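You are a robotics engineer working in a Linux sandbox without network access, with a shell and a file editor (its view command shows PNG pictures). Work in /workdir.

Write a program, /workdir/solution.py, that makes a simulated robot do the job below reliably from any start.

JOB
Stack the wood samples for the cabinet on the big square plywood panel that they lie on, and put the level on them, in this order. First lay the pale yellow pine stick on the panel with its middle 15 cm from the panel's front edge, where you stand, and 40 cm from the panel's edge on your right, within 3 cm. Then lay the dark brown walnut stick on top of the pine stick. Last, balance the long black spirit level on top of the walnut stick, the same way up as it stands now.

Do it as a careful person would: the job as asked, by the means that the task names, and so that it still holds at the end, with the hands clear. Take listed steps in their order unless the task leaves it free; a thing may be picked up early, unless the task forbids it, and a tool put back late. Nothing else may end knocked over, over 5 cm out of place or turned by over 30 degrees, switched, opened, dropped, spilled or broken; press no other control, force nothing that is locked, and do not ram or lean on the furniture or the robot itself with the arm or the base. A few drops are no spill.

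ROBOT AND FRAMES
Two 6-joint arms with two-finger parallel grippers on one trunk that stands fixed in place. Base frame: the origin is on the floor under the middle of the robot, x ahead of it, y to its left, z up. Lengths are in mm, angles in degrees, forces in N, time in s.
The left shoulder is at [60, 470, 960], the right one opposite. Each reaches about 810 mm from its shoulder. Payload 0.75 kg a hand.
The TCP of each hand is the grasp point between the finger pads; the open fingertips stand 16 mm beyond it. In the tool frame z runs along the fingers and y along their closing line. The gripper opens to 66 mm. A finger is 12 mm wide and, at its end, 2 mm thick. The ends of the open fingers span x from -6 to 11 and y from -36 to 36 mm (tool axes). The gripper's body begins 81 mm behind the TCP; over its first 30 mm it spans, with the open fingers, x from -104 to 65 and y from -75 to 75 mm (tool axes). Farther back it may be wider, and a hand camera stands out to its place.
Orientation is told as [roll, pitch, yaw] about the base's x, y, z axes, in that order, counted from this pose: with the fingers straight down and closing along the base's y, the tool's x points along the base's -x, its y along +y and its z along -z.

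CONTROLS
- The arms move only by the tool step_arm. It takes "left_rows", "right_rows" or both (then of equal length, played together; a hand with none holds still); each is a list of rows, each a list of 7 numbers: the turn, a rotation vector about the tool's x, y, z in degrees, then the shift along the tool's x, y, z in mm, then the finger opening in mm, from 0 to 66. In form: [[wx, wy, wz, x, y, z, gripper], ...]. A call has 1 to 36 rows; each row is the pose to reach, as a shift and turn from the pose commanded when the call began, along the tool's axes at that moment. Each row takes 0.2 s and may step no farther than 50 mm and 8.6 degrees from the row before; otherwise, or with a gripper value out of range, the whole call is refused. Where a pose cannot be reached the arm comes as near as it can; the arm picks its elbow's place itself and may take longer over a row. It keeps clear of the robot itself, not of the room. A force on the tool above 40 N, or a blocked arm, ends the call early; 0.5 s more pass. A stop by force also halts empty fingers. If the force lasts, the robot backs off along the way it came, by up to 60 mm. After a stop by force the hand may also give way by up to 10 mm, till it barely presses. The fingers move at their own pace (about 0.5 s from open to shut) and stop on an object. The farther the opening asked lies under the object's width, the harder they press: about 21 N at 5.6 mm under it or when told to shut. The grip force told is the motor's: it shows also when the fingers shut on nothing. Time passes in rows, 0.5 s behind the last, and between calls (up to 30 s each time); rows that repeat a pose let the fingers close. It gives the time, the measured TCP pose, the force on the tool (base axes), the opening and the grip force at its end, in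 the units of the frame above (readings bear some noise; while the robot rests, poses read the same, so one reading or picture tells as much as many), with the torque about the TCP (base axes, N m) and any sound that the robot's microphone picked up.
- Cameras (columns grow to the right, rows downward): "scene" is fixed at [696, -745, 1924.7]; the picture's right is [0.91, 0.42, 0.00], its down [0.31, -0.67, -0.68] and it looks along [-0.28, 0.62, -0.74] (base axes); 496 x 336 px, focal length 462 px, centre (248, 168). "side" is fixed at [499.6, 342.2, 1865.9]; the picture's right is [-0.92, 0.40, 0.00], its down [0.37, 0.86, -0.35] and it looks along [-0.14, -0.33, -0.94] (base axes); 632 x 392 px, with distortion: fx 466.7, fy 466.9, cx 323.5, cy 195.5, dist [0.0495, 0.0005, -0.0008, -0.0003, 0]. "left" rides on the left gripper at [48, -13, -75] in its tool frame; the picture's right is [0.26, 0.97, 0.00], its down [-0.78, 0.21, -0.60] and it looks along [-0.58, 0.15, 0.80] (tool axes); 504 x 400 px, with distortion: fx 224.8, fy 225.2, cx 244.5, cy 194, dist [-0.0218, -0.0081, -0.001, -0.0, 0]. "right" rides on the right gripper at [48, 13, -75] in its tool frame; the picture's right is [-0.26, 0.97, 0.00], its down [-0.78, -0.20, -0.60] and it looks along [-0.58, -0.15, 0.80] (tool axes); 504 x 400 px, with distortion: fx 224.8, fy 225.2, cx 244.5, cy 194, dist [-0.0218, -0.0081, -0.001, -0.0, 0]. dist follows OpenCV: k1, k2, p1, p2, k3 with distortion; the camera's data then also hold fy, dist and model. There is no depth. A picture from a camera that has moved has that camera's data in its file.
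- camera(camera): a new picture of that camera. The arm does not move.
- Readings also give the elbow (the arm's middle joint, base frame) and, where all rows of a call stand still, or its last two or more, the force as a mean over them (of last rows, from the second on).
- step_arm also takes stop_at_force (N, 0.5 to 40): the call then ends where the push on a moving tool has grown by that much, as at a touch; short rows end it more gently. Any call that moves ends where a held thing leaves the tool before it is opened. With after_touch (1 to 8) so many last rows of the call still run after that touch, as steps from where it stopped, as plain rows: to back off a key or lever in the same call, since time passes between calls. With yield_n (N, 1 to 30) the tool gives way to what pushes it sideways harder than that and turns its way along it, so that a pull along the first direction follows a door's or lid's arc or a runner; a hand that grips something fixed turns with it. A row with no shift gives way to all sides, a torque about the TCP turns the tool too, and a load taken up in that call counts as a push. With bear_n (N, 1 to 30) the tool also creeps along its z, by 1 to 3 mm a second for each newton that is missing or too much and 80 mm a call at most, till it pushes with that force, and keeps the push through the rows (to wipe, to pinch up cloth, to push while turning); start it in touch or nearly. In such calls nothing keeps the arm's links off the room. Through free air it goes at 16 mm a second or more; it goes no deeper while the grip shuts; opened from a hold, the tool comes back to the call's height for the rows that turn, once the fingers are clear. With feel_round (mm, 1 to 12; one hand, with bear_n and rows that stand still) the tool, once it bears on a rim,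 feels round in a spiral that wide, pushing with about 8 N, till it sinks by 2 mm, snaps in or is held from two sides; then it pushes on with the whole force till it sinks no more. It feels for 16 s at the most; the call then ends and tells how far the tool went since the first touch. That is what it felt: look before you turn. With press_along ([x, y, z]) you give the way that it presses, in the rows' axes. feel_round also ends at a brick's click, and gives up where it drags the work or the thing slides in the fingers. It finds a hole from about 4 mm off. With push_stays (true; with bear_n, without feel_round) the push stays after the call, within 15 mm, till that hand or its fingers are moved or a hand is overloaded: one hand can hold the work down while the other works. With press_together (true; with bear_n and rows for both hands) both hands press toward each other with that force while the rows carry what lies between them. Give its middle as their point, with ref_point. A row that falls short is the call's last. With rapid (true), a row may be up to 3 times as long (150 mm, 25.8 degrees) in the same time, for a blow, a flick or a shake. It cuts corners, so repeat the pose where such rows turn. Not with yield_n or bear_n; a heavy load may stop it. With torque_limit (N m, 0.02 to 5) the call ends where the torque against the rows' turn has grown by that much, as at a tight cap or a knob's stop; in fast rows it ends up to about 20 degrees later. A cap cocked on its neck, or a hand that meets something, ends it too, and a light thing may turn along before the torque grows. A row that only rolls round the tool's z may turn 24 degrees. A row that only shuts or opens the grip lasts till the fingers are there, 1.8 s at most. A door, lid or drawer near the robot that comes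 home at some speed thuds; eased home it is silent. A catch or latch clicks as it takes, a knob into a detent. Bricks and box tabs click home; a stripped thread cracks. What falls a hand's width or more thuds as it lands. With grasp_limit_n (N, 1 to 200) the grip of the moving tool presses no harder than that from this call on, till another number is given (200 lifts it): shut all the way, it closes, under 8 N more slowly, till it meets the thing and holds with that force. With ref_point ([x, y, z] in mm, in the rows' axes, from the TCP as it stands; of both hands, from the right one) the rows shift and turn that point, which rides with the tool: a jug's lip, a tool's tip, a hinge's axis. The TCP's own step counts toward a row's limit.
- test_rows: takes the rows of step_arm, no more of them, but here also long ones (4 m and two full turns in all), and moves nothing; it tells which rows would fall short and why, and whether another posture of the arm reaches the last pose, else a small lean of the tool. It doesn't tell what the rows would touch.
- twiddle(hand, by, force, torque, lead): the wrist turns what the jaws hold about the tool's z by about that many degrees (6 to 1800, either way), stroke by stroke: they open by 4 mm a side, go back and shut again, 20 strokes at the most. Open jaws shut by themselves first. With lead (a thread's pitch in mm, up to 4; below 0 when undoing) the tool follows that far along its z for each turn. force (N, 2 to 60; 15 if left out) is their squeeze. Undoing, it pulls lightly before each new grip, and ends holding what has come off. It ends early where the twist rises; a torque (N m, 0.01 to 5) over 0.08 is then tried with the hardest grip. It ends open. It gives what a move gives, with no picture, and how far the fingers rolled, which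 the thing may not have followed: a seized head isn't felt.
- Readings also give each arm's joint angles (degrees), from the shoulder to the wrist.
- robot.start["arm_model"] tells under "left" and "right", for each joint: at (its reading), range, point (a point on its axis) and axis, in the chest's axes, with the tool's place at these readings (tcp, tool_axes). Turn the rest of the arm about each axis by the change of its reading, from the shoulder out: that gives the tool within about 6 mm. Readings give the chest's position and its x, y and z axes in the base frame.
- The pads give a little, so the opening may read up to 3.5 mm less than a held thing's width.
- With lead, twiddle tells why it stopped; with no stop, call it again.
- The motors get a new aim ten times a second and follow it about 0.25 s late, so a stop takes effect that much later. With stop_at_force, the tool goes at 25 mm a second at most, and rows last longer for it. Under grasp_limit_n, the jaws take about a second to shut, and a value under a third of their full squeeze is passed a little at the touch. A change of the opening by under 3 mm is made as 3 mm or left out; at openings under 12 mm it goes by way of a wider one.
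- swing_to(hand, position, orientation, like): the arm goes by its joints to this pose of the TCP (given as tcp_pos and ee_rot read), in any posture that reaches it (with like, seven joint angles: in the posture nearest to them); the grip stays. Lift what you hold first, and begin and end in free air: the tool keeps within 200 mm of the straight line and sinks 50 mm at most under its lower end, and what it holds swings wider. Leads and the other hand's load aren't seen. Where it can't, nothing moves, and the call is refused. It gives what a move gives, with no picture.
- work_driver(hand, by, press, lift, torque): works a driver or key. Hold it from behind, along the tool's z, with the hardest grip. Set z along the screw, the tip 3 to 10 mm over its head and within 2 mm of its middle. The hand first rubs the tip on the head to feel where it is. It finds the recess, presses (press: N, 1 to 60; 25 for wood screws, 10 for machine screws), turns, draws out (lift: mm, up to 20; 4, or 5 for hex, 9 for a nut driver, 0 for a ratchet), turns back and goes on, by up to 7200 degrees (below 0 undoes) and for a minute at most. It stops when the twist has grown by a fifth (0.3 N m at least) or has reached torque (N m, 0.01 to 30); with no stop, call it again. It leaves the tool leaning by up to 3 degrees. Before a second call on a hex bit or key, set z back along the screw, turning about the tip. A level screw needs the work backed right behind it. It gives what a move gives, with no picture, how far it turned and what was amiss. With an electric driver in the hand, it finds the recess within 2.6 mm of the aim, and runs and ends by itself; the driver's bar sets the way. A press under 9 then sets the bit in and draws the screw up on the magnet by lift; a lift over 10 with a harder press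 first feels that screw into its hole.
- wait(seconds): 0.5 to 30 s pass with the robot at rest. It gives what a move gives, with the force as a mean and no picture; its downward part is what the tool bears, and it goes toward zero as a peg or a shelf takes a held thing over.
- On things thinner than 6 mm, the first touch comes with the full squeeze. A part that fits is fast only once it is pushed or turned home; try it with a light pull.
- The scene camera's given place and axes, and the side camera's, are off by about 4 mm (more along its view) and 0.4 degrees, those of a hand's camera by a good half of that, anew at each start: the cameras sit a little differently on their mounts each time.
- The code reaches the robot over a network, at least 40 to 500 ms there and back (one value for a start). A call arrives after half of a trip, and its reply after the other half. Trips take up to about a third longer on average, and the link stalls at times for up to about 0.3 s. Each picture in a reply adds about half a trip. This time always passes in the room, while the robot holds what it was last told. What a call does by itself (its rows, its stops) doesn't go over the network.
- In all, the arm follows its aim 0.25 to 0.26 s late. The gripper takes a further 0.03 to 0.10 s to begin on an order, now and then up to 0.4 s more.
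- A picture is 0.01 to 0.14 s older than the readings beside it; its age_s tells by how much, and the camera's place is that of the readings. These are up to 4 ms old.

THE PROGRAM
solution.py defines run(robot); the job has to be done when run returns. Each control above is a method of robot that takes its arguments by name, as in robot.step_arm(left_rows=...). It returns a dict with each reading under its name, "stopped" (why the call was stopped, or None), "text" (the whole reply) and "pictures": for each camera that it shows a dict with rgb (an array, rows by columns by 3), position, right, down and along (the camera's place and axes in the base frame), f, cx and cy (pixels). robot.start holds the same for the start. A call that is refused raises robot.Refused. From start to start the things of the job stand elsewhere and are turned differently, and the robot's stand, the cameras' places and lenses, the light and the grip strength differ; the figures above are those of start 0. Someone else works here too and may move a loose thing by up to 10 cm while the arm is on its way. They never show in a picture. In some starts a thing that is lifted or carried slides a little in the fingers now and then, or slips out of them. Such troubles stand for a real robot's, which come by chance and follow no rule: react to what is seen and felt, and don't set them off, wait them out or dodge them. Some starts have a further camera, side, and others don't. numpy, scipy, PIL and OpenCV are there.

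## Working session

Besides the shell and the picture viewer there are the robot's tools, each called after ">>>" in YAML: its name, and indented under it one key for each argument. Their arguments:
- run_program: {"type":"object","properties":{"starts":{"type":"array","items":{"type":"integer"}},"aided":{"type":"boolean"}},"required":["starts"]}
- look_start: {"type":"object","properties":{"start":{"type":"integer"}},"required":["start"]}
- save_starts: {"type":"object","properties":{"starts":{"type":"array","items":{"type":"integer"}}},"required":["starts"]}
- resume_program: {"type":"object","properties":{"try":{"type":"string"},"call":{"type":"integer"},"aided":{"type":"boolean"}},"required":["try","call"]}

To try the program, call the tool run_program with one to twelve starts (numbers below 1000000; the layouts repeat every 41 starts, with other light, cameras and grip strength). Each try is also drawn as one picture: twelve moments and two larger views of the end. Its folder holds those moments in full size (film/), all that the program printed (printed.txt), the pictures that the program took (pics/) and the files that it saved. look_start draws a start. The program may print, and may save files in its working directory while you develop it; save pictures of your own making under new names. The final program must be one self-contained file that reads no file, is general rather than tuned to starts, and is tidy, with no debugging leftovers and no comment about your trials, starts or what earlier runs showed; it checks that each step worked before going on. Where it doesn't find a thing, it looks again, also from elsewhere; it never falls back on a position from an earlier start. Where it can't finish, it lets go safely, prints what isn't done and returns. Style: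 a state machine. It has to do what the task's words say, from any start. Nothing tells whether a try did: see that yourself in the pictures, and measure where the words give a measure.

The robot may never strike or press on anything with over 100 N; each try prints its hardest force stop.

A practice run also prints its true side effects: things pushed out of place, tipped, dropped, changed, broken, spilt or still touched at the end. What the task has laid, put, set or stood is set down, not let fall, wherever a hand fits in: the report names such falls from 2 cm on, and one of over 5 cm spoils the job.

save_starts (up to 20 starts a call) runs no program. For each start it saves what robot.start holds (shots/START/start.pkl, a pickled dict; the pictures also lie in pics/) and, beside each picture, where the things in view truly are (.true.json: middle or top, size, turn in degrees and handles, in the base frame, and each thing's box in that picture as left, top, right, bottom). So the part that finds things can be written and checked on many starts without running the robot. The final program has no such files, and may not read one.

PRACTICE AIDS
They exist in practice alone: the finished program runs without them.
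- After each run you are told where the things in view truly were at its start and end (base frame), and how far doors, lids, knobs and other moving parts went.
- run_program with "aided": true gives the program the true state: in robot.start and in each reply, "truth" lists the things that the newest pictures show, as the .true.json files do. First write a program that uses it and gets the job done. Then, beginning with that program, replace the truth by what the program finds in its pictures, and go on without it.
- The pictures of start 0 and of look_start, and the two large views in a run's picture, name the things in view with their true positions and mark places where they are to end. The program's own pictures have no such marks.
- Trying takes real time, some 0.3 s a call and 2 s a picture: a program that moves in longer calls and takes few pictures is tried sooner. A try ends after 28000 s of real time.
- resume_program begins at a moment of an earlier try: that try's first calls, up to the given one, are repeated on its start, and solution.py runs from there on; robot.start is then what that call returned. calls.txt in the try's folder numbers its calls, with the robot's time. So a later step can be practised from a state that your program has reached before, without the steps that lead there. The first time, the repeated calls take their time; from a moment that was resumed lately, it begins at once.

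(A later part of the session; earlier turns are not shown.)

```bash
cd /workdir; cat src/b_vision.py
```

```text
# ---------------------------------------------------------------- pictures

def finger_corners(side, opening):
    """Corners of a hull round one finger, in tool axes."""
    rings = ((17, -3, 8, 0, 3), (-55, -36, 22, 7, 32), (-80, -42, 26, 7, 34))
    return np.vstack([box_corners((x0, side * (opening / 2 + y0), z), (x1, side * (opening / 2 + y1), z))
                      for z, x0, x1, y0, y1 in rings])


def sample(image, pixels):
    """Bilinear values of an image at pixels of any shape (..., 2)."""
    flat = np.ascontiguousarray(pixels, np.float32).reshape(-1, 2)
    padded = np.zeros((-(-max(len(flat), 1) // 1024) * 1024, 2), np.float32)
    padded[:len(flat)] = flat
    values = cv2.remap(image, padded.reshape(-1, 1024, 2), None, cv2.INTER_LINEAR,
                       borderMode=cv2.BORDER_REPLICATE)
    return values.reshape((-1,) + image.shape[2:])[:len(flat)].reshape(pixels.shape[:-1] + image.shape[2:])


def camera_pose(picture):
    axes = np.array([picture["right"], picture["down"], picture["along"]]).T
    return make_pose(picture["position"], Rotation.from_matrix(axes).as_matrix())


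class View:
    """A picture, its colour classes, and the pose of the mount that its camera rides on.

    The mount of a hand camera is the tool; a fixed camera is its own mount.
    """

    def __init__(self, name, picture, on_mount):
        self.name = name
        self.rgb = picture["rgb"].astype(np.float32)
        self.focal = np.array([picture["f"], picture.get("fy", picture["f"])])
        self.centre = np.array([picture["cx"], picture["cy"]]) - 0.5
        self.dist = np.asarray(picture.get("dist", np.zeros(5)), float)
        self.on_mount = on_mount
        self.told = camera_pose(picture) @ inverse(on_mount)
        self.mount = self.told
        self.clear = np.ones(self.rgb.shape[:2], np.float32)
        self.white = None  # the colour of the bare panel
        self.classes = {}

    @property
    def camera(self):
        return self.mount @ self.on_mount

    def project(self, points, camera=None):
        """Pixels of points; those that the lens cannot take in get a pixel far outside."""
        local = carry(np.linalg.inv(self.camera if camera is None else camera), points)
        depth = np.maximum(local[..., 2], 1e-3)
        x, y = local[..., 0] / depth, local[..., 1] / depth
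        valid = (local[..., 2] > 5) & (x * x + y * y < 3.2)
        x, y = x * valid, y * valid
        k1, k2, p1, p2, k3 = self.dist
        r2 = x * x + y * y
        scale = 1 + r2 * (k1 + r2 * (k2 + r2 * k3))
        bent = np.stack([x * scale + 2 * p1 * x * y + p2 * (r2 + 2 * x * x),
                         y * scale + p1 * (r2 + 2 * y * y) + 2 * p2 * x * y], -1)
        return np.where(valid[..., None], bent * self.focal + self.centre, -1e4)

    def shows(self, pixels, border=3):
        height, width = self.clear.shape
        inside = ((pixels >= border) & (pixels < (width - border, height - border))).all(-1)
        return inside & (sample(self.clear, pixels) > 0.5)

    def hide(self, corners, margin):
        """Mark the picture of a convex part of the robot as hidden."""
        mix = np.linspace(0, 1, 9)[:, None, None, None]
        pixels = self.project(mix * corners[:, None] + (1 - mix) * corners[None]).reshape(-1, 2)
        pixels = pixels[pixels[:, 0] > -1e3]
        if len(pixels) > 2:
            hull = cv2.convexHull(np.round(pixels).astype(np.int32))
            cv2.fillConvexPoly(self.clear, hull, 0)
            cv2.polylines(self.clear, [hull], True, 0, 2 * margin + 1)

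    def fill_patches(self):
        """Take light spots within a small patch of something else for part of it, not for bare panel."""
        other = ((self.classes["panel"] < 0.4) & (self.clear > 0)).astype(np.uint8)
        for contour in cv2.findContours(other, cv2.RETR_LIST, cv2.CHAIN_APPROX_SIMPLE)[0]:
            if max(cv2.boundingRect(contour)[2:]) < 70:
                cv2.fillConvexPoly(self.classes["panel"], cv2.convexHull(contour), 0)

    def classify(self, things, last_white):
        """Sort the pixels by their colour relative to the bare panel's, which cancels the light."""
        smooth = cv2.GaussianBlur(self.rgb, (0, 0), 0.8) + 2
        ground = np.stack(np.meshgrid(np.arange(260, 700, 8), np.arange(-700, 700, 8), PANEL_TOP), -1).reshape(-1, 3)
        for thing in things:
            ground = ground[~blocked(self.camera[:3, 3], ground, thing)]
        pixels = self.project(ground)
        colours = np.vstack([sample(smooth, pixels[self.shows(pixels)]), np.tile(last_white, (20, 1))])
        colours = colours[colours[:, 1] > 0.65 * np.percentile(colours[:, 1], 90)]
        blueness = np.log(colours[:, 2] / colours[:, 0])
        self.white = np.median(colours[blueness > np.percentile(blueness, 80) - 0.08], 0)
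        red, light, blue = np.moveaxis(np.log(smooth / self.white), -1, 0)
        red, blue = red - light, blue - light
        vial = ramp(-red, 0.03, 0.09) * ramp(-blue, 0.12, 0.3) * ramp(light, -1.0, -0.7)
        grey = ramp(np.abs(red), 0.15, 0.08) * ramp(blue, -0.25, -0.12) * ramp(light, -0.3, -0.5)
        no_shadow = ramp(4 * (blue - red) - light, 0.55, 0.9)  # the level is darker than a shadow, or bluer
        self.classes = {
            "pine": ramp(-blue, 0.24, 0.33) * ramp(red, 0.0, 0.05) * ramp(red + 0.5 * blue, 0.06, 0.0)
            * ramp(light, -2.2, -1.8),
            "walnut": ramp(red, 0.08, 0.16) * ramp(red + 0.5 * blue, 0.03, 0.1) * ramp(light, -0.35, -0.6),
            "level": np.maximum(grey * no_shadow, vial),
            "vial": vial,
            "panel": ramp(light, -0.75, -0.45) * ramp(blue, -0.17, -0.09) * ramp(red, 0.13, 0.07),
        }
        self.classes["bare"] = self.classes["panel"] * ramp(light, -0.4, -0.25)
        self.classes = {name: value.astype(np.float32) for name, value in self.classes.items()}


# ---------------------------------------------------------------- outlines

def outline_edges(thing, eye):
    """The edges that bound a thing as seen from the eye, as (start, end, a point inside)."""
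    if thing.name == "panel":
        corner, back, left = carry(thing.pose, np.array([[0, 0, 0], [330, 0, 0], [0, PANEL_SIDE, 0.0]]))
        inside = carry(thing.pose, np.array([40.0, 40.0, 0.0])) - corner
        return [(corner, back, inside), (corner, left, inside)]
    half = thing.size / 2
    local_eye = carry(inverse(thing.pose), eye)
    edges = []
    for along in range(3):
        a, b = (along + 1) % 3, (along + 2) % 3
        for sign_a, sign_b in itertools.product((-1, 1), repeat=2):
            if (sign_a * local_eye[a] > half[a]) != (sign_b * local_eye[b] > half[b]):
                ends = np.zeros((2, 3))
                ends[:, along] = -half[along], half[along]
                ends[:, a], ends[:, b] = sign_a * half[a], sign_b * half[b]
                inward = -thing.pose[:3, :3] @ ends.mean(0)
                edges.append((*carry(thing.pose, ends), inward))
    return edges


def blocked(eye, points, thing):
    """Which lines of sight from the eye to the points pass through the thing."""
    into = inverse(thing.pose)
    start = carry(into, eye)
    rays = carry(into, points) - start
    rays[np.abs(rays) < 1e-9] = 1e-9
    hits = (np.array([[[-1.0]], [[1.0]]]) * (thing.size / 2 + 1.0) - start) / rays
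    enter, leave = hits.min(0).max(-1), hits.max(0).min(-1)
    return (enter < leave) & (leave > 0) & (enter < 0.995)


def seen_against(eye, points, panel):
    """Which lines of sight from the eye through the points end on the panel."""
    rays = points - eye
    hits = eye + rays * (PANEL_TOP - eye[2]) / np.minimum(rays[:, 2:], -1e-3)
    on_panel = carry(inverse(panel.pose), hits)[:, :2]
    return np.all((on_panel > 0) & (on_panel < PANEL_SIDE), 1)


def outline(view, thing, others, spacing=4.0):
    """Visible points on a thing's outline: where they are, their pixels, outward normals and worth.

    A normal's length is the unit in which its edge is sought: a pixel, or more close to the lens.
    """
    eye = view.camera[:3, 3]
    found = [np.zeros((0, 8))]
    for start, end, inward in outline_edges(thing, eye):
        length = np.linalg.norm(end - start)
        points = np.linspace(start, end, int(length / 1.5))
        pixels = view.project(points)
        tangents = view.project(points + (end - start) / length) - pixels
        speeds = np.linalg.norm(tangents, axis=1)
        usable = view.shows(pixels) & (speeds > 0.02) & (speeds < 50)
        units = np.clip(0.6 * view.focal[0] / np.linalg.norm(points - eye, axis=1), 1.0, 4.0)
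        run = np.cumsum(1.5 * np.where(usable, speeds, 0) / units)
        step = spacing * (2.5 if thing.name == "panel" else 1.0)
        keep = usable & (np.diff(np.floor(run / step), prepend=0) > 0) & (run > 2) & (run < run[-1] - 2)
        points, pixels, tangents = points[keep], pixels[keep], tangents[keep] / speeds[keep, None]
        normals = tangents[:, ::-1] * (1, -1) * units[keep, None]
        towards = view.project(points + inward / np.linalg.norm(inward)) - pixels
        normals *= -np.sign((normals * towards).sum(1))[:, None]
        # The level's shadow, which falls toward the robot, may be as dark as the level itself.
        shaded = thing.name == "level" and inward[0] > 0.25 * np.linalg.norm(inward[:2])
        found.append(np.c_[points, pixels, normals, np.full(len(points), 0.1 if shaded else 1.0)])
    found = np.vstack(found)
    pixel_size = np.linalg.norm(found[:, :3] - eye, axis=1, keepdims=True) / view.focal[0]
    inside = found[:, :3] - 2.5 * pixel_size * found[:, 5:7] @ view.camera[:3, :2].T
    for other in others:
        if other.name not in (thing.name, "panel"):
            free = ~blocked(eye, found[:, :3], other) & ~blocked(eye, inside, other)
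            found, inside = found[free], inside[free]
        elif other.name == "panel" and thing.name == "level":
            found[~seen_against(eye, found[:, :3], other), 7] = 0.1  # the floor is as dark, too
    return np.split(found, [3, 5, 7], 1)


def class_step(view, name, pixels, normals):
    """How clearly the thing's colour ends at these pixels (-1 to 1)."""
    depths = np.array([1.5, 3.0])[:, None] * normals[..., None, :]
    inner = sample(view.classes[name], pixels[..., None, :] - depths).mean(-1)
    outer = sample(view.classes[name], pixels[..., None, :] + depths).mean(-1)
    return inner - outer


def find_edges(view, name, pixels, normals, reach):
    """For each outline point, the offset along its normal of the real edge, and its weight."""
    offsets = np.arange(-reach, reach + 0.1, 0.5)
    line = pixels[:, None] + offsets[:, None] * normals[:, None]
    normal = normals[:, None]
    rows = np.arange(len(pixels))
    nearness = np.exp(-0.5 * (offsets / reach) ** 2)
    seen = view.shows(line, 2) & view.shows(line + 2 * normal, 0) & view.shows(line - 2 * normal, 0)
    step = class_step(view, name, line, normal) * seen
    if reach > 4:
        best = (step * nearness).argmax(1)
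        return offsets[best], ramp(step[rows, best], 0.3, 0.7)
    along = normal[..., ::-1] * (1, -1)
    change = sum(sample(view.rgb, line + shift * along + 0.75 * normal)
                 - sample(view.rgb, line + shift * along - 0.75 * normal) for shift in (-1.3, 0, 1.3))
    strength = np.linalg.norm(change / (3 * view.white), axis=-1) * seen
    best = np.clip((strength * nearness * (step > 0.15)).argmax(1), 1, len(offsets) - 2)
    before, peak, after = (strength[rows, best + k] for k in (-1, 0, 1))
    fine = np.clip(0.25 * (after - before) / np.maximum(2 * peak - before - after, 1e-4), -0.5, 0.5)
    return offsets[best] + fine, ramp(step[rows, best], 0.15, 0.5) * ramp(peak, 0.04, 0.12)


def on_back(level, along):
    """Points on the middle line of the level's face that bears the vial."""
    return carry(level.pose, np.outer(along, (1, 0, 0)) + np.eye(3)[1 if level.toppled else 2] * (level.size / 2 + 1))


def find_vial(view, level):
    """The vial marks the level's middle: its offset along the level, told like that of an edge point."""
    along = np.arange(-60.0, 61.0, 1.0)
    points = on_back(level, along)
    pixels = view.project(points)
    vial = along[sample(view.classes["vial"], pixels) > 0.3]
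    offset = vial.mean() if len(vial) else 0.0
    whole = 34 < len(vial) < 53 and view.shows(pixels[np.abs(along - offset) < 26]).all()
    found = (points[60], pixels[60], pixels[64] - pixels[60], offset / 4, 2.0)
    return [np.array([value])[:int(whole)] for value in found]


def measure(view, thing, others, reach):
    """Points of a thing, their pixels and normals, how far off they are found, and their weights."""
    points, pixels, normals, worth = outline(view, thing, others)
    offsets, weights = find_edges(view, thing.name, pixels, normals, reach)
    found = [points, pixels, normals, offsets, weights * worth[:, 0]]
    return [np.concatenate(pair) for pair in zip(found, find_vial(view, thing))] if thing.name == "level" else found


def edge_rows(view, points, pixels, normals, pivot):
    """How the points' offsets along their normals change with a shift and a turn about the pivot."""
    slopes = np.stack([((view.project(points + 0.1 * axis) - pixels) * normals).sum(1) * 10
                       for axis in np.eye(3)], 1) / (normals ** 2).sum(1, keepdims=True)
    return np.hstack([slopes, np.radians(np.cross(points - pivot, slopes))])


def spread(shift, angle, axes=np.eye(3)):
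    """Information matrix of a pose that is known to within these deviations along the axes."""
    both = np.kron(np.eye(2), axes)
    return both @ np.diag(1 / np.r_[np.broadcast_to(shift, 3), np.broadcast_to(angle, 3)] ** 2) @ both.T


def fit(views, things, priors, reaches=(12, 9, 6, 3, 3, 2.5), grips=()):
    """Move the things and the camera mounts till the outlines lie on the edges in the pictures.

    priors maps each name to (pose, information).  A grip (hand, thing, pose in the tool,
    information) ties a held thing to the mount of that hand's camera.
    """
    names = [view.name for view in views] + [thing.name for thing in things]
    block = {name: slice(6 * i, 6 * i + 6) for i, name in enumerate(names)}
    for reach in reaches:
        poses = {view.name: view.mount for view in views} | {thing.name: thing.pose for thing in things}
        matrix, vector = np.zeros((6 * len(names),) * 2), np.zeros(6 * len(names))
        for name in names:
            pose, information = priors[name]
            matrix[block[name], block[name]] += information
            vector[block[name]] += information @ change_between(poses[name], pose)
        for hand, name, in_tool, information in grips:
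            rows = np.zeros((6, len(vector)))
            rows[:, block[name]], rows[:, block[hand]] = np.eye(6), -np.eye(6)
            rows[:3, block[hand]][:, 3:] = np.radians(np.cross(np.eye(3), poses[name][:3, 3] - poses[hand][:3, 3]))
            matrix += rows.T @ information @ rows
            vector += rows.T @ information @ change_between(poses[name], poses[hand] @ in_tool)
        measured = []
        for view, thing in itertools.product(views, things):
            points, pixels, normals, offsets, weights = measure(view, thing, things, reach)
            if len(points):
                rows = np.zeros((len(points), len(vector)))
                rows[:, block[thing.name]] = edge_rows(view, points, pixels, normals, thing.middle)
                rows[:, block[view.name]] = -edge_rows(view, points, pixels, normals, view.mount[:3, 3])
                measured.append(np.c_[rows, offsets, weights])
        measured = np.vstack(measured + [np.zeros((0, len(vector) + 2))])
        rows, offsets, weights = measured[:, :-2], measured[:, -2], measured[:, -1]
        noise = max(1.0, reach / 4)
        step = np.zeros(len(vector))
        for tolerance in (reach, reach / 2, reach / 4, reach / 4):
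            weighted = rows.T * weights / (1 + ((offsets - rows @ step) / tolerance) ** 2) / noise ** 2
            total = matrix + weighted @ rows
            step = np.linalg.solve(total, vector + weighted @ offsets)
        for view in views:
            view.mount = nudged(view.mount, step[block[view.name]])
        for thing in things:
            thing.pose = nudged(thing.pose, step[block[thing.name]])
    covariance = np.linalg.inv(total)
    return {name: covariance[block[name], block[name]] for name in names}


def on_edge(view, name, pixels, normals):
    """Which outline points lie on an edge of the thing's colour."""
    offsets, weights = find_edges(view, name, pixels, normals, 3)
    return (weights > 0.3) & (np.abs(offsets) < 1.6)


def agreement(view, thing, others):
    """How many outline points of the thing the view should show, and how many it does show."""
    _, pixels, normals, worth = outline(view, thing, others)
    return np.array([worth.sum(), worth[on_edge(view, thing.name, pixels, normals)].sum()])


def vacated(view, thing, others):
    """Along how much of the thing's back the view shows bare panel instead."""
    along = np.arange(-thing.size[0] / 2 + 6, thing.size[0] / 2 - 5, 2.0)
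    points = carry(thing.pose, np.c_[along, np.zeros((len(along), 2))] + UP * thing.size[2] / 4)
    pixels = view.project(points)
    seen = view.shows(pixels)
    for other in others:
        if other.name not in (thing.name, "panel"):
            seen &= ~blocked(view.camera[:3, 3], points, other)
    return 2.0 * np.sum(seen & (sample(view.classes["bare"], pixels) > 0.5))


def vial_vote(view, level):
    """1 if the view shows the vial where it belongs, -1 if it should but does not, else 0."""
    points = on_back(level, np.linspace(-10, 10, 5))
    pixels, sight, outward = view.project(points), view.camera[:3, 3] - points[2], points[2] - level.middle
    breadth = SIZES["level"][1] * view.focal[0] * (sight @ outward) / (sight @ sight) / np.linalg.norm(outward)
    vote = np.sign(sample(view.classes["vial"], pixels).mean() - 0.3) * view.shows(pixels).all()
    return vote if breadth > (0 if vote > 0 else 3) else 0


def aim_camera(view, things, information):
    """Move a hand camera's mount, within its doubt, to where the outlines fit the picture best."""
    outlines = [(thing.name, *outline(view, thing, things, 10.0)) for thing in things]
    root = np.linalg.cholesky(np.linalg.inv(information))
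    random = np.random.default_rng(0)
    leaders = np.zeros((1, 6))
    for scatter, blur in ((1.2, 5.0), (0.5, 4.0), (0.25, 2.5), (0.12, 1.5)):
        draws = np.vstack([leaders, random.choice(leaders, 1500) + scatter * random.standard_normal((1500, 6))])
        changes = draws @ root.T
        mounts = np.tile(np.eye(4), (len(draws), 1, 1))
        mounts[:, :3, :3] = turn(changes[:, 3:]) @ view.mount[:3, :3]
        mounts[:, :3, 3] = view.mount[:3, 3] + changes[:, :3]
        scores = -0.3 * (draws ** 2).sum(1)
        for name, points, _, normals, worth in outlines:
            pixels = view.project(points, mounts @ view.on_mount)
            depth = 1.5 * blur * normals / np.linalg.norm(normals, axis=1, keepdims=True)
            inner, outer = sample(cv2.GaussianBlur(view.classes[name], (0, 0), blur),
                                  np.stack([pixels - depth, pixels + depth]))
            scores += ((inner - outer) * view.shows(pixels)) @ worth[:, 0]
        leaders = draws[np.argsort(-scores)[:12]]
    view.mount = nudged(view.mount, root @ leaders[0])


# ---------------------------------------------------------------- searching the panel

CELL = 4.0
GRID = np.stack(np.meshgrid(np.arange(60, 960, CELL), np.arange(-1000, 900, CELL), indexing="ij"), -1)


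def plan_view(views, name, heights, blend=np.mean):
    """Map from above of where the views show a colour at all of the heights; -1 where none can tell."""
    maps = []
    for view in views:
        pixels = [view.project(np.dstack([GRID, np.full(GRID.shape[:2], z)])) for z in heights]
        unseen = ~np.all([view.shows(p, 1) for p in pixels], 0)
        maps.append(np.ma.array(np.min([sample(view.classes[name], p) for p in pixels], 0), mask=unseen))
    return blend(np.ma.array(maps), 0).filled(-1).astype(np.float32)


def footprints(things, margin):
    """Map from above of how high the things stand over the panel, each widened by a margin."""
    heights = np.zeros(GRID.shape[:2], np.float32)
    for thing in sorted(things, key=lambda thing: thing.top):
        half = thing.size / 2 + (margin, margin, 0)
        cells = (carry(thing.pose, box_corners(-half, half))[:, :2] - GRID[0, 0]) / CELL
        hull = cv2.convexHull(np.round(16 * cells[:, ::-1]).astype(np.int32))
        cv2.fillConvexPoly(heights, hull, float(thing.top - PANEL_TOP), shift=4)
    return heights


def disc(cells):
    return cv2.getStructuringElement(cv2.MORPH_ELLIPSE, (cells, cells))


def patches(cells):
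    """The connected parts of a map from above, without specks and slivers."""
    count, labels = cv2.connectedComponents(cv2.morphologyEx(cells.astype(np.uint8), cv2.MORPH_OPEN, disc(5)))
    return [labels == label for label in range(1, count) if np.sum(labels == label) * CELL ** 2 > 1000]


def look_up(plan, points):
    """The values of a map from above under points."""
    cells = np.rint((points[..., :2] - GRID[0, 0]) / CELL).astype(int)
    return plan[np.clip(cells[..., 0], 0, plan.shape[0] - 1), np.clip(cells[..., 1], 0, plan.shape[1] - 1)]


def best_match(image, pattern, yaws, bonus=0.0):
    """Where and how turned a pattern(along, across) -> weights fits a plan view best."""
    best = (-np.inf, 0.0, 0.0, 0.0)
    steps = np.arange(-70, 71) * CELL
    x, y = np.meshgrid(steps, steps, indexing="ij")
    for yaw in yaws:
        cos, sin = np.cos(np.radians(yaw)), np.sin(np.radians(yaw))
        kernel = pattern(x * cos + y * sin, y * cos - x * sin).astype(np.float32)
        scores = cv2.filter2D(image, -1, kernel, borderType=cv2.BORDER_CONSTANT) + bonus
        cell = np.unravel_index(scores.argmax(), scores.shape)
        best = max(best, (float(scores[cell]), *GRID[cell], float(yaw)))
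    return best


def search_thing(views, name, size, foot):
    """The best place for a thing of this size that rests at this height, and how well it fits."""
    def pattern(along, across):
        gap = np.maximum(np.abs(along) - size[0] / 2, np.abs(across) - size[1] / 2)
        inside, ring = gap < -2, (gap > 5) & (gap < 18)
        return inside / inside.sum() - ring / ring.sum()

    image = plan_view(views, name, (foot + 4, foot + size[2] - 3))
    image[image < 0] = 0.3
    bonus = 0.0
    if size == SIZES["level"]:
        vial = np.maximum(plan_view(views, "vial", (foot + size[2],)), 0)
        bonus = 0.4 * np.sqrt(ramp(cv2.GaussianBlur(vial, (0, 0), 3.0), 0.0, 0.4))
    score, x, y, yaw = best_match(image, pattern, np.arange(0, 180, 2.5 if name == "level" else 5), bonus)
    return score, Thing(name, np.array(size), flat_pose(x, y, foot + size[2] / 2, yaw))


def search_panel(views):
    """The panel, with its origin at its front right corner and its x running back from the robot."""
    image = plan_view(views, "panel", (PANEL_TOP,))
    image = np.pad(np.where(image < 0, 0, 2 * image - 1), 1)
    best = (-np.inf,)
    for yaw in np.arange(-30, 30.1, 1.0):
        turned = GRID @ flat_pose(0, 0, 0, yaw)[:2, :2].T
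        bare = sample(image, ((turned - GRID[0, 0]) / CELL + 1)[..., ::-1])
        rise = np.convolve(bare.sum(1), np.repeat([1, -1], 6), "same")
        row = int(rise[:100].argmax())
        if rise[row] > best[0]:
            best = (rise[row], yaw, row, bare[row + 2:row + 35].mean(0))
    _, yaw, row, strip = best
    sums = np.r_[0, np.cumsum(strip)]
    columns = np.arange(len(strip))
    cover = sums[np.minimum(columns + int(PANEL_SIDE / CELL), len(strip))] - sums[columns]
    column = int((cover + 1e-4 * columns).argmax())
    corner = make_pose((*(GRID[row, column] - CELL / 2), 0))
    return Thing("panel", np.zeros(3), flat_pose(0, 0, PANEL_TOP, yaw) @ corner)
```

```bash
cd /workdir; cat src/d_world.py; cat build.sh; cat devrun.py; cat t26.py; ls runs/018_start66 runs/018_start66/film
```

```text
# ---------------------------------------------------------------- what is where

LOW_OBSTACLE, TALL_OBSTACLE = 45.0, 72.0
MAP_HEIGHTS = (2, 15, 45)
WELL_SEEN = 0.65  # share of an outline that a picture shows if the thing is there
VIAL_WORTH = 0.2  # what a vial in its place adds to that


def resting(pose, shift, angle):
    """Prior for a thing that lies flat at a known height."""
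    return pose, spread((shift, shift, 0.1), (0.05, 0.05, angle))


class World:
    """Keeps track of the things, the panel, and the errors of the cameras and arms."""

    def __init__(self, body):
        self.body = body
        self.things = {}
        self.panel = None
        self.corner_seen = False
        self.mounts = {}
        self.whites = {}
        self.obstacles = np.zeros(GRID.shape[:2], np.float32)
        self.in_sight, self.ever_seen, self.ever_free = np.zeros((3, *GRID.shape[:2]), bool)
        self.taken = np.zeros((len(MAP_HEIGHTS), *GRID.shape[:2]), bool)
        self.first_views = [self.prepare(view) for view in body.first_views]

    @property
    def goal(self):
        return carry(self.panel.pose, np.array([*GOAL_ON_PANEL, 0.0]))

    @property
    def complete(self):
        return len(self.things) == len(ORDER) and bool(self.mounts)

    def everything(self):
        return [*self.things.values(), self.panel]

    def prepare(self, view):
        own = self.body.arms.get(view.name)
        view.mount = own.tool if own else self.mounts.get(view.name, view.told)
        for arm in self.body.arms.values():
            for hull in arm.hulls(with_links=arm is not own):
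                view.hide(hull, 3)
        view.classify(self.things.values(), self.whites.get(view.name, (150, 140, 130)))
        self.whites[view.name] = view.white
        return view

    def take(self, names):
        return [self.prepare(view) for view in [self.body.view(name) for name in names]]

    def camera_prior(self, view):
        if view.name in HANDS:
            return self.body.arms[view.name].prior()
        if view.name in self.mounts:
            return self.mounts[view.name], spread(0.05, 0.005)
        return view.told, spread((2, 2, 3), 0.35, view.told[:3, :3])

    def aim(self, view):
        arm = self.body.arms[view.name]
        aim_camera(view, [thing for thing in self.everything() if thing is not arm.held], arm.prior()[1])

    def adopt(self, view, covariances):
        arm = self.body.arms[view.name]
        arm.error = change_between(arm.reading, view.mount)
        arm.doubt, arm.checked_at = covariances[view.name], arm.reading

    def match(self, views, thing):
        """How many outline points of a thing the views should show, and the share that they do."""
        due, found = sum((agreement(view, thing, self.everything()) for view in views), np.zeros(2))
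        return due, found / max(due, 1.0)

    def covered(self, thing):
        return any(other.lies_on(thing) for other in self.things.values())

    def floats(self, thing):
        """Whether nothing bears the thing, though all that could is known."""
        lower = footprints([other for other in self.things.values() if other.top < thing.bottom + 5], 4)
        ground = PANEL_TOP + look_up(lower, carry(thing.pose, thing.underside())).max()
        return thing.bottom > ground + 5 and len(self.things) == len(ORDER)

    def credit(self, views, thing):
        """How well the views bear a thing out (0 to 1).  What lies under another shows little."""
        if self.floats(thing) or any(vacated(view, thing, self.everything()) > 10 for view in views):
            return 0.0
        due, share = self.match(views, thing)
        if thing.toppled:  # it is of no use without knowing on which side its vial is
            turned = thing.at(thing.pose @ END_FOR_END)
            share *= sum(vial_vote(view, thing) - vial_vote(view, turned) for view in views) > 0
        if thing.name == "level":
            share += VIAL_WORTH * min(filter(None, (vial_vote(view, thing) for view in views)), default=0)
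        return max(share, WELL_SEEN) if self.covered(thing) or due < 12 else share

    def refine(self, views):
        priors = {view.name: self.camera_prior(view) for view in views}
        priors |= {name: resting(thing.pose, *((2, 1) if self.covered(thing) else (10, 4)))
                   for name, thing in self.things.items()}
        priors["panel"] = resting(self.panel.pose, *((0.3, 0.05) if self.mounts else (20, 3)))
        return fit(views, self.everything(), priors, (6, 6, 3, 3, 2.5))

    def places_for(self, views, name):
        """Where a thing may be: on the panel, on others or under one; upright or on its side."""
        length, width, height = SIZES[name]
        sizes, feet = [SIZES[name]], {PANEL_TOP}
        others = [thing for thing in self.things.values() if thing.name != name]
        stacked = PANEL_TOP + sum(SIZES[lower][2] for lower in ORDER[:ORDER.index(name)])
        if self.mounts:
            sizes += [(length, height, width)] * (name != "walnut")
            feet |= {round(foot) for foot in [stacked] + [other.top for other in others]}
        for size in sizes:
            for foot in feet:
                score, thing = search_thing(views, name, size, foot)
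                if score > 0.4 and self.match(views, thing)[0] > 12:
                    yield from [thing] + [thing.at(thing.pose @ END_FOR_END)] * bool(thing.toppled)
            for other, foot in itertools.product(others, {PANEL_TOP, stacked}):
                if abs(other.bottom - foot - size[2]) < 3:
                    yield Thing(name, np.array(size), at_height(other.pose, foot + size[2] / 2))

    def find(self, views, name):
        """Put the thing at the place that the views bear out best; forget it if they bear out none."""
        known = self.things
        found = [(self.credit(views, known[name]) + 0.1, known[name])] if name in known else []
        for thing in list(self.places_for(views, name)):
            self.things = {key: other.at(other.pose) for key, other in known.items()} | {name: thing}
            self.refine(views)
            found.append((self.credit(views, thing), thing))
        credit, thing = max(found, key=lambda entry: entry[0], default=(0.0, None))
        self.things = {key: other for key, other in (known | {name: thing}).items() if key != name or credit > 0.6}

    def survey(self, arm=None):
        """Find the panel and the things with the fixed cameras, and with this arm's camera."""
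        views = self.take(self.body.fixed_cameras + ([arm.hand] if arm else []))
        if arm and self.panel:
            self.aim(views[-1])
        if not self.corner_seen:
            self.panel = search_panel(views)
        self.refine(views)
        for name in 2 * ORDER[::-1]:
            enough = WELL_SEEN + VIAL_WORTH * (name == "level")
            if name not in self.things or self.credit(views, self.things[name]) < enough:
                self.find(views, name)
        covariances = self.refine(views)
        self.corner_seen = self.corner_seen or self.shows_corner(views)
        if len(self.things) == len(ORDER):
            if self.first_views:  # before the arms were parked, they hid other parts of the panel
                for first, view in zip(self.first_views, views):
                    first.mount = view.mount
                self.note_ground(self.first_views)
                self.first_views = []
            self.note_ground(views)
            self.map_obstacles()
            if self.corner_seen and len(views) > 1:
                self.mounts |= {view.name: view.mount for view in views if view.name not in HANDS}
        if arm:
            self.adopt(views[-1], covariances)

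    def shows_corner(self, views):
        """Whether the views show enough of both the panel's front edge and its right edge."""
        counts = np.zeros(2)
        for view in views:
            points, pixels, normals, _ = outline(view, self.panel, self.everything())
            on_panel = carry(inverse(self.panel.pose), points[on_edge(view, "panel", pixels, normals)])
            counts += np.sum(on_panel[:, :2] > 1, 0)
        return counts[0] >= 4 and counts[1] >= 12

    def note_ground(self, views):
        """Note the places that no view shows bare, at several heights.  What is hidden stays as last seen."""
        for view in views:
            for thing in self.things.values():
                view.hide(thing.corners(), 2)
            view.fill_patches()
        bare = np.array([plan_view(views, "panel", (PANEL_TOP + height,), np.max) for height in MAP_HEIGHTS])
        free = np.logical_or.accumulate(bare > 0.4)
        self.taken = np.where(np.logical_or.accumulate(bare >= 0), ~free, self.taken)
        self.in_sight = (bare[0] >= 0) | (footprints(self.things.values(), 60) > 0)
        self.ever_seen |= self.in_sight
        self.ever_free |= free[1]

    def map_obstacles(self):
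        """Map how high whatever else stands on the panel.  Anything may stand where no camera has looked."""
        on_panel = carry(inverse(self.panel.pose), np.dstack([GRID, np.zeros(GRID.shape[:2])]))[..., :2]
        within = np.all((on_panel > 20) & (on_panel < PANEL_SIDE - 20), -1)
        shadows = self.ever_free & (footprints(self.things.values(), 65) > 0)
        taken = self.taken & within & ~shadows & (footprints(self.things.values(), 12) == 0)
        low, tall = np.zeros((2, *GRID.shape[:2]), bool)
        for patch in patches(taken[1]):
            low |= patch
            if np.ptp(GRID[patch][:, 1]) > 250:  # boards lie across the panel, and may go on out of sight
                low |= on_panel[..., 0] > np.percentile(on_panel[patch, 0], 1)
        for patch in patches(within & ~self.ever_seen):
            tall |= patch
        tall |= low & taken[2]
        self.obstacles = np.maximum(LOW_OBSTACLE * low, TALL_OBSTACLE * tall).astype(np.float32)

    def follow_slide(self, view):
        """If the hand's camera shows the held thing lower in the fingers than it was, take that over."""
        arm = self.body.arms[view.name]
        expected = view.mount @ arm.in_tool
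        found = []
        for guess in (0, 11, 22, 33):
            thing = arm.held.at(raised(expected, -guess))
            priors = {view.name: (view.mount, spread(0.01, 0.001)),
                      thing.name: (thing.pose, spread((3, 2, 7), (0.7, 3, 1), expected[:3, :3]))}
            fit([view], [thing], priors, (12, 6, 3, 2.5))
            due, shown = agreement(view, thing, [])
            drop = expected[2, 3] - thing.middle[2]
            found.append((shown / max(due, 20) - abs(drop) / 200, drop, thing.pose))
        score, drop, pose = max(found, key=lambda entry: entry[0])
        arm.held.pose = pose if drop > 4 and score > 0.45 else expected
        arm.in_tool = inverse(view.mount) @ arm.held.pose

    def watch(self, arm):
        self.follow_slide(*self.take([arm.hand]))

    def look(self, arm, sought, fixed=True):
        """Find the arm's true pose among the things, and the pose of the thing that it seeks or holds.

        Returns the names of the things that are not where they were.
        """
        views = self.take([arm.hand] + (self.body.fixed_cameras if fixed else []))
        priors = {view.name: self.camera_prior(view) for view in views}
        priors |= {name: resting(thing.pose, 2, 0.7) for name, thing in self.things.items()}
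        priors["panel"] = resting(self.panel.pose, 0.3, 0.05)
        self.aim(views[0])
        grips = []
        if arm.held:
            self.follow_slide(views[0])
            priors[sought.name] = (sought.pose, spread(100, 50))
            grips = [(arm.hand, sought.name, arm.in_tool, spread((3, 2, 3), (0.7, 1.5, 1), sought.pose[:3, :3]))]
        covariances = fit(views, self.everything(), priors, grips=grips)
        moved = [name for name, thing in self.things.items()
                 if self.is_gone(views if thing is sought else views[1:], thing)]
        if not moved:
            self.adopt(views[0], covariances)
            if arm.held:
                arm.in_tool = inverse(arm.tool) @ sought.pose
        return moved

    def is_gone(self, views, thing):
        fixed = [view for view in views if view.name not in HANDS]
        due, share = self.match(views, thing)
        return ((due > 25 and share < 0.35 and not self.covered(thing))
                or any(vacated(view, thing, self.everything()) > 14 for view in fixed))
#!/bin/bash
# usage: build.sh dev|noside|final [tests] [resume tuple]
cd /workdir
case $1 in
 final) cat src/[a-y]_*.py > solution.py;;
 *) (cat src/[a-y]_*.py rec.py; echo "NO_SIDE=$([ $1 = noside ] && echo True || echo False)"; echo "TESTS='$2'"; echo "RESUME=${3:-None}"; cat devrun.py) > solution.py;;
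esac
python -c "import solution"


def _describe(m):
    return '%s %s %s s%d p%d r%d o%d/%d (%d,%d,%d)->(%d,%d,%d) z%d c%.1f'%(m.thing.name,m.arm.hand[0].upper(),'RIGHT%+d'%m.vial_side if m.vial_side else 'drag' if m.dragged else 'lift',m.hold[0,3],round(np.degrees(np.arccos(-m.hold[2,2]))),round(turn_of(m.lean[:3,:3])[0]),m.opening,m.release_opening,*m.thing.middle[:2],yaw_of(m.thing.pose),*m.target[:2,3],yaw_of(m.target),max(0,m.travel_z-m.thing.middle[2]),m.cost)
def _things(w):
    return ' '.join('%s(%.0f,%.0f,%.0f|%.1f)'%(n[0],*t.middle,yaw_of(t.pose)) for n,t in w.things.items())
def _truth(robot):
    if not robot.truth: return ''
    return ' TRUTH '+' '.join('%s(%.0f,%.0f,%.0f|%.1f t%.1f)'%(x['name'].split()[-1][0] if 'level' in x['name'] else x['name'][0],*x['centre'],x['yaw']+(90 if 'pine' in x['name'] else 0),x.get('tilt',0)) for x in robot.truth if any(k in x['name'] for k in ('pine','walnut','level')))
def run(robot):
    import time, traceback
    robot=Recorder(robot); note=robot.note
    now=robot.start
    if RESUME: robot.start=_pickle.load(open(f'/workdir/runs/{RESUME[0]}/log.pkl','rb'))[0][2]; robot.log[0]=('start',{},robot.start)
    if NO_SIDE: robot.start=dict(robot.start); robot.start['pictures']={k:v for k,v in robot.start['pictures'].items() if k!='side'}
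    job=Job(robot); w=job.world; snaps=[]
    note('cameras',job.body.fixed_cameras)
    if RESUME:
        S=_pickle.load(open(f'/workdir/runs/{RESUME[0]}/snaps.pkl','rb'))[RESUME[1]][4]
        w.things={nm:Thing(nm,sz.copy(),p.copy()) for nm,(sz,p) in S['things'].items()}
        w.panel=Thing('panel',np.zeros(3),S['panel'].copy()); w.corner_seen=S['corner_seen']; w.mounts=dict(S['mounts'])
        for h,d in S['arms'].items():
            for kk in ('error','doubt','checked_at','opening'): setattr(job.body.arms[h],kk,d[kk])
            job.body.arms[h].read(now)
    rng=np.random.default_rng(int(abs(robot.start['left_tcp_pos'][0]*10+robot.start['pictures']['scene']['position'][0]*100)))
    if 'topple' in TESTS:
        lift=job.lift; did=[]
        def lift2():
            arm,thing=job.arm,job.move.thing
            if thing.name!='level' or did or thing.toppled: return lift()
            did.append(1); p=raised(thing.pose,6); it=inverse(arm.in_tool)
            opts=[p@make_pose(np.zeros(3),turn([s*42,0,0])) for s in rng.permutation([1,-1])]
            opts=[o for o in opts if arm.slack(o@it)>0] or [max(opts,key=lambda o:arm.slack(o@it))]
            note('TEST topple'); job.body.move(arm,opts[0]@it,10,4); job.body.settle(arm,opts[0]@it); arm.held=None
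            job.body.grip(arm,66); job.body.move(arm,opts[0]@raised(it,60),15); job.body.rise(arm,1050); job.body.grip(arm,0)
            raise Upset('test: toppled')
        job.lift=lift2
    if 'shift' in TESTS:
        app=job.approach; did2=[]
        def app2():
            if len(did2)<3 and rng.random()<0.5:
                t=job.move.thing; d=rng.uniform(15,100); a=rng.uniform(0,6.28); did2.append(1)
                t.pose=nudged(t.pose,np.array([d*np.cos(a),d*np.sin(a),0,0,0,rng.uniform(-15,15)])); note('TEST shift',t.name,round(d))
            return app()
        job.approach=app2
    def wrap_method(obj,name,after):
        f=getattr(obj,name)
        def g(*a,**k):
            t0=time.process_time(); n0=len(robot.log)
            if name in ('look','survey'): snaps.append((name,n0,[getattr(x,'hand',getattr(x,'name',x)) for x in a],k,_snapshot(w)))
            r=f(*a,**k); after(r,time.process_time()-t0,*a); return r
        setattr(obj,name,g)
    def after_look(r,dt,arm,*a):
        note(f' LOOK[{len(snaps)-1}] {dt:.1f}s',r,'err',arm.error,'sd',np.sqrt(arm.doubt.diagonal()),_things(w),_truth(robot))
        if arm.held: note('      off',job.off_target(),'in hand',change_between(job.move.hold,inverse(arm.in_tool)))
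    wrap_method(w,'look',after_look)
    wrap_method(w,'watch',lambda r,dt,arm: note(f' WATCH {dt:.1f}s off',job.off_target(),'in hand',change_between(job.move.hold,inverse(arm.in_tool)),_truth(robot)))
    wrap_method(w,'survey',lambda r,dt,*a: note(f' SURVEY[{len(snaps)-1}] {dt:.1f}s corner',w.corner_seen,'goal',w.goal[:2],_things(w),_truth(robot)))
    wrap_method(job.planner,'plan',lambda r,dt: note(f' PLAN {dt:.1f}s\n    '+'\n    '.join(_describe(m) for m in r or [])))
    step=job.step
    def traced(state):
        n=job.upsets; extra=''
        if job.move and job.arm.held: extra=job.off_target()
        note(state.name,extra); r=step(state)
        if job.upsets>n: note('UPSET',job.trouble)
        return r
    job.step=traced
    try: job.run()
    except Exception: note('CRASH',traceback.format_exc()); print('CRASH')
    finally:
        note('END moves',job.moves,'upsets',job.upsets); robot.save(); _pickle.dump(snaps,open('snaps.pkl','wb'))
def _snapshot(w):
    return dict(things={n:(t.size.copy(),t.pose.copy()) for n,t in w.things.items()},panel=None if w.panel is None else w.panel.pose.copy(),corner_seen=w.corner_seen,mounts=dict(w.mounts),
        arms={h:{k:(v.name if isinstance(v,Thing) else v) for k,v in vars(a).items()} for h,a in w.body.arms.items()})
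import sys,pickle,numpy as np,cv2
# sheet of pictures from a log: RUN calls...
log=pickle.load(open(f'runs/{sys.argv[1]}/log.pkl','rb'))
ims=[]
for c in sys.argv[2:]:
    for n,p in log[int(c)][2]['pictures'].items():
        im=cv2.resize(p['rgb'][...,::-1],None,fx=1.5,fy=1.5,interpolation=cv2.INTER_CUBIC)
        o=np.zeros((600,756,3),np.uint8); o[:im.shape[0],:min(756,im.shape[1])]=im[:600,:756]
        cv2.putText(o,f'{c} {n}',(5,18),0,0.6,(0,255,255),1); ims.append(o)
while len(ims)%2: ims.append(np.zeros_like(ims[0]))
cv2.imwrite('v/a.png',np.vstack([np.hstack(ims[i:i+2]) for i in range(0,len(ims),2)]))
runs/018_start66:
calls.txt
film
film.png
log.pkl
pics
printed.txt
snaps.pkl
solution.py
trace.txt

runs/018_start66/film:
00_0s.png
01_46s.png
02_104s.png
03_166s.png
04_245s.png
05_345s.png
06_481s.png
07_558s.png
08_645s.png
09_732s.png
10_825s.png
11_890s.png
```

```bash
cd /workdir; python t26.py 018_start66 31 62 66 69; cat t27.py; cat replay.py; cat rec.py
```

```text
"""survey of a snapshot with the level forgotten, then plan"""
from replay import *
from t8 import describe,picture
import time
ims=[]
for spec in sys.argv[1:]:
    run,i=spec.split(':')
    w,go,T,name=restore(run,int(i)); w.things.pop('level',None)
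    cr=w.credit
    def credit(views,t):
        c=cr(views,t)
        if t.name=='level': print('   ',t.size,t.middle,round(float(yaw_of(t.pose))),'credit %.2f'%c,[vial_vote(v,t) for v in views],'share %.2f'%w.match(views,t)[1])
        return c
    w.credit=credit
    t0=time.time(); go(); print(spec,'%.1fs'%(time.time()-t0),{n:(t.middle,t.size[1],round(float(yaw_of(t.pose)),1)) for n,t in w.things.items()},T['level'].middle)
    if w.complete:
        P=Planner(w); t0=time.time(); moves=P.plan(); print('%.1fs'%(time.time()-t0),[describe(m) for m in moves or []])
        ims.append(cv2.resize(picture(w,moves,0),None,fx=2,fy=2,interpolation=0))
if ims: tile(ims,2,'v/a.png')
import sys,pickle
from dev import *
np.set_printoptions(precision=1,suppress=True,linewidth=200)
class Replayer:
    def __init__(s,log,n,cams=None):
        s.start=dict(log[0][2]); s.log=log; s.n=n
        if cams: s.start['pictures']={k:v for k,v in s.start['pictures'].items() if k in cams or k in HANDS}
    def camera(s,camera):
        for name,k,r in s.log[s.n:]:
            if name!='camera': break
            if k['camera']==camera: s.last=r; return r
        raise KeyError(camera)
_cache={}
def loaded(run):
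    if run not in _cache:
        _cache.clear(); _cache[run]=(pickle.load(open(f'runs/{run}/log.pkl','rb')),pickle.load(open(f'runs/{run}/snaps.pkl','rb')))
    return _cache[run]
def true_things(log,n):
    known={}
    for i,(name,k,r) in enumerate(log):
        if i>=n and name!='camera': break
        if 'truth' in r: known.update({t['name']:t for t in r['truth']})
    return truth_things(known) if known else None
def restore(run,i):
    log,snaps=loaded(run); name,n,a,k,S=snaps[i]
    cams=eval(open(f'runs/{run}/trace.txt').readline()[8:])
    b=Body(Replayer(log,n,cams)); w=World(b)
    w.things={nm:Thing(nm,sz.copy(),p.copy()) for nm,(sz,p) in S['things'].items()}
    w.panel=None if S['panel'] is None else Thing('panel',np.zeros(3),S['panel'].copy()); w.corner_seen=S['corner_seen']; w.mounts=dict(S['mounts'])
    for h,d in S['arms'].items():
        for kk,v in d.items(): setattr(b.arms[h],kk,w.things.get(v) if kk=='held' else v)
    w.views=[]; take=w.take
    def take2(names):
        v=take(names); w.views=v; w.clears=[x.clear.copy() for x in v]; w.cls=[{k:c.copy() for k,c in x.classes.items()} for x in v]; return v
    w.take=take2
    a=[b.arms.get(x,w.things.get(x)) if isinstance(x,str) else x for x in a]
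    def go():
        r=getattr(w,name)(*a,**k)
        for v,c,cl in zip(w.views,w.clears,w.cls): v.clear=c; v.classes=cl
        return r
    return w,go,true_things(log,n),name
def crop(view,im,things,scale,pad=30):
    if view.name in HANDS: return cv2.resize(im,None,fx=1.25/scale,fy=1.25/scale,interpolation=cv2.INTER_AREA)
    px=np.vstack([view.project(t.corners()) for t in things if t.name!='panel']); px=px[px[:,0]>-1e3]
    if not len(px): return im
    lo=np.maximum((px.min(0)-pad)*scale,0).astype(int); hi=((px.max(0)+pad)*scale).astype(int)
    im=im[lo[1]:hi[1],lo[0]:hi[0]]
    f=min(1,630/max(im.shape[1],1),500/max(im.shape[0],1))
    return cv2.resize(im,None,fx=f,fy=f,interpolation=cv2.INTER_AREA) if im.size else np.zeros((5,5,3),np.uint8)
def show(run,idx,use_truth=False,cls=True):
    ims=[];n=0
    for i in idx:
        w,go,T,name=restore(run,i); r=go()
        if use_truth: w.things={k:v for k,v in T.items() if k!='panel'}
        print(i,name,r,{n:(t.middle,round(float(yaw_of(t.pose)),1)) for n,t in w.things.items()})
        for nme,t in w.things.items():
            print('   ',nme,[(v.name,agreement(v,t,w.everything()).round().tolist(),vacated(v,t,w.everything())) for v in w.views])
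        th=w.everything(); ref=list(w.things.values()) or list(T.values())
        for c in ((False,True) if cls else (False,)):
            row=[crop(v,draw(v,th,3,c),ref,3) for v in w.views]; ims+=row+[np.zeros((5,5,3),np.uint8)]*(3-len(row))
    tile(ims,3,'v/a.png')
if __name__=='__main__':
    show(sys.argv[1],[int(x) for x in sys.argv[2].split(',')],'truth' in sys.argv,'nocls' not in sys.argv)


import pickle as _pickle
np.set_printoptions(precision=1, suppress=True, linewidth=220, floatmode='fixed')
class Recorder:
    def __init__(s, robot):
        s.r = robot; s.start = robot.start; s.Refused = robot.Refused; s.log = [('start', {}, robot.start)]; s.f = open('trace.txt', 'w'); s.truth = None; s.known = {}
    def note(s, *a):
        print(*a, file=s.f, flush=True)
    def __getattr__(s, name):
        def call(**k):
            r = getattr(s.r, name)(**k); s.log.append((name, k, r))
            if 'truth' in r:
                s.known.update({t['name']: t for t in r['truth']}); s.truth = list(s.known.values())
            if name == 'step_arm':
                h = 'left' if 'left_rows' in k else 'right'; rows = k[h + '_rows']
                s.note(f"   #{len(s.log)-1} t{r['time_s']:.0f} {h[0]} n{len(rows)} g{rows[-1][6]:.0f}", r[h + '_tcp_pos'], r[h + '_ee_rot'], 'F', r[h + '_ft_force'], 'w', r[h + '_width'], r[h + '_grasp_force'], r['stopped'] or '', [v for kk, v in r.items() if 'reach' in kk] or '', [v for kk, v in r.items() if 'sound' in kk or 'hear' in kk] or '')
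            return r
        return call
    def save(s):
        _pickle.dump(s.log, open('log.pkl', 'wb'))
```

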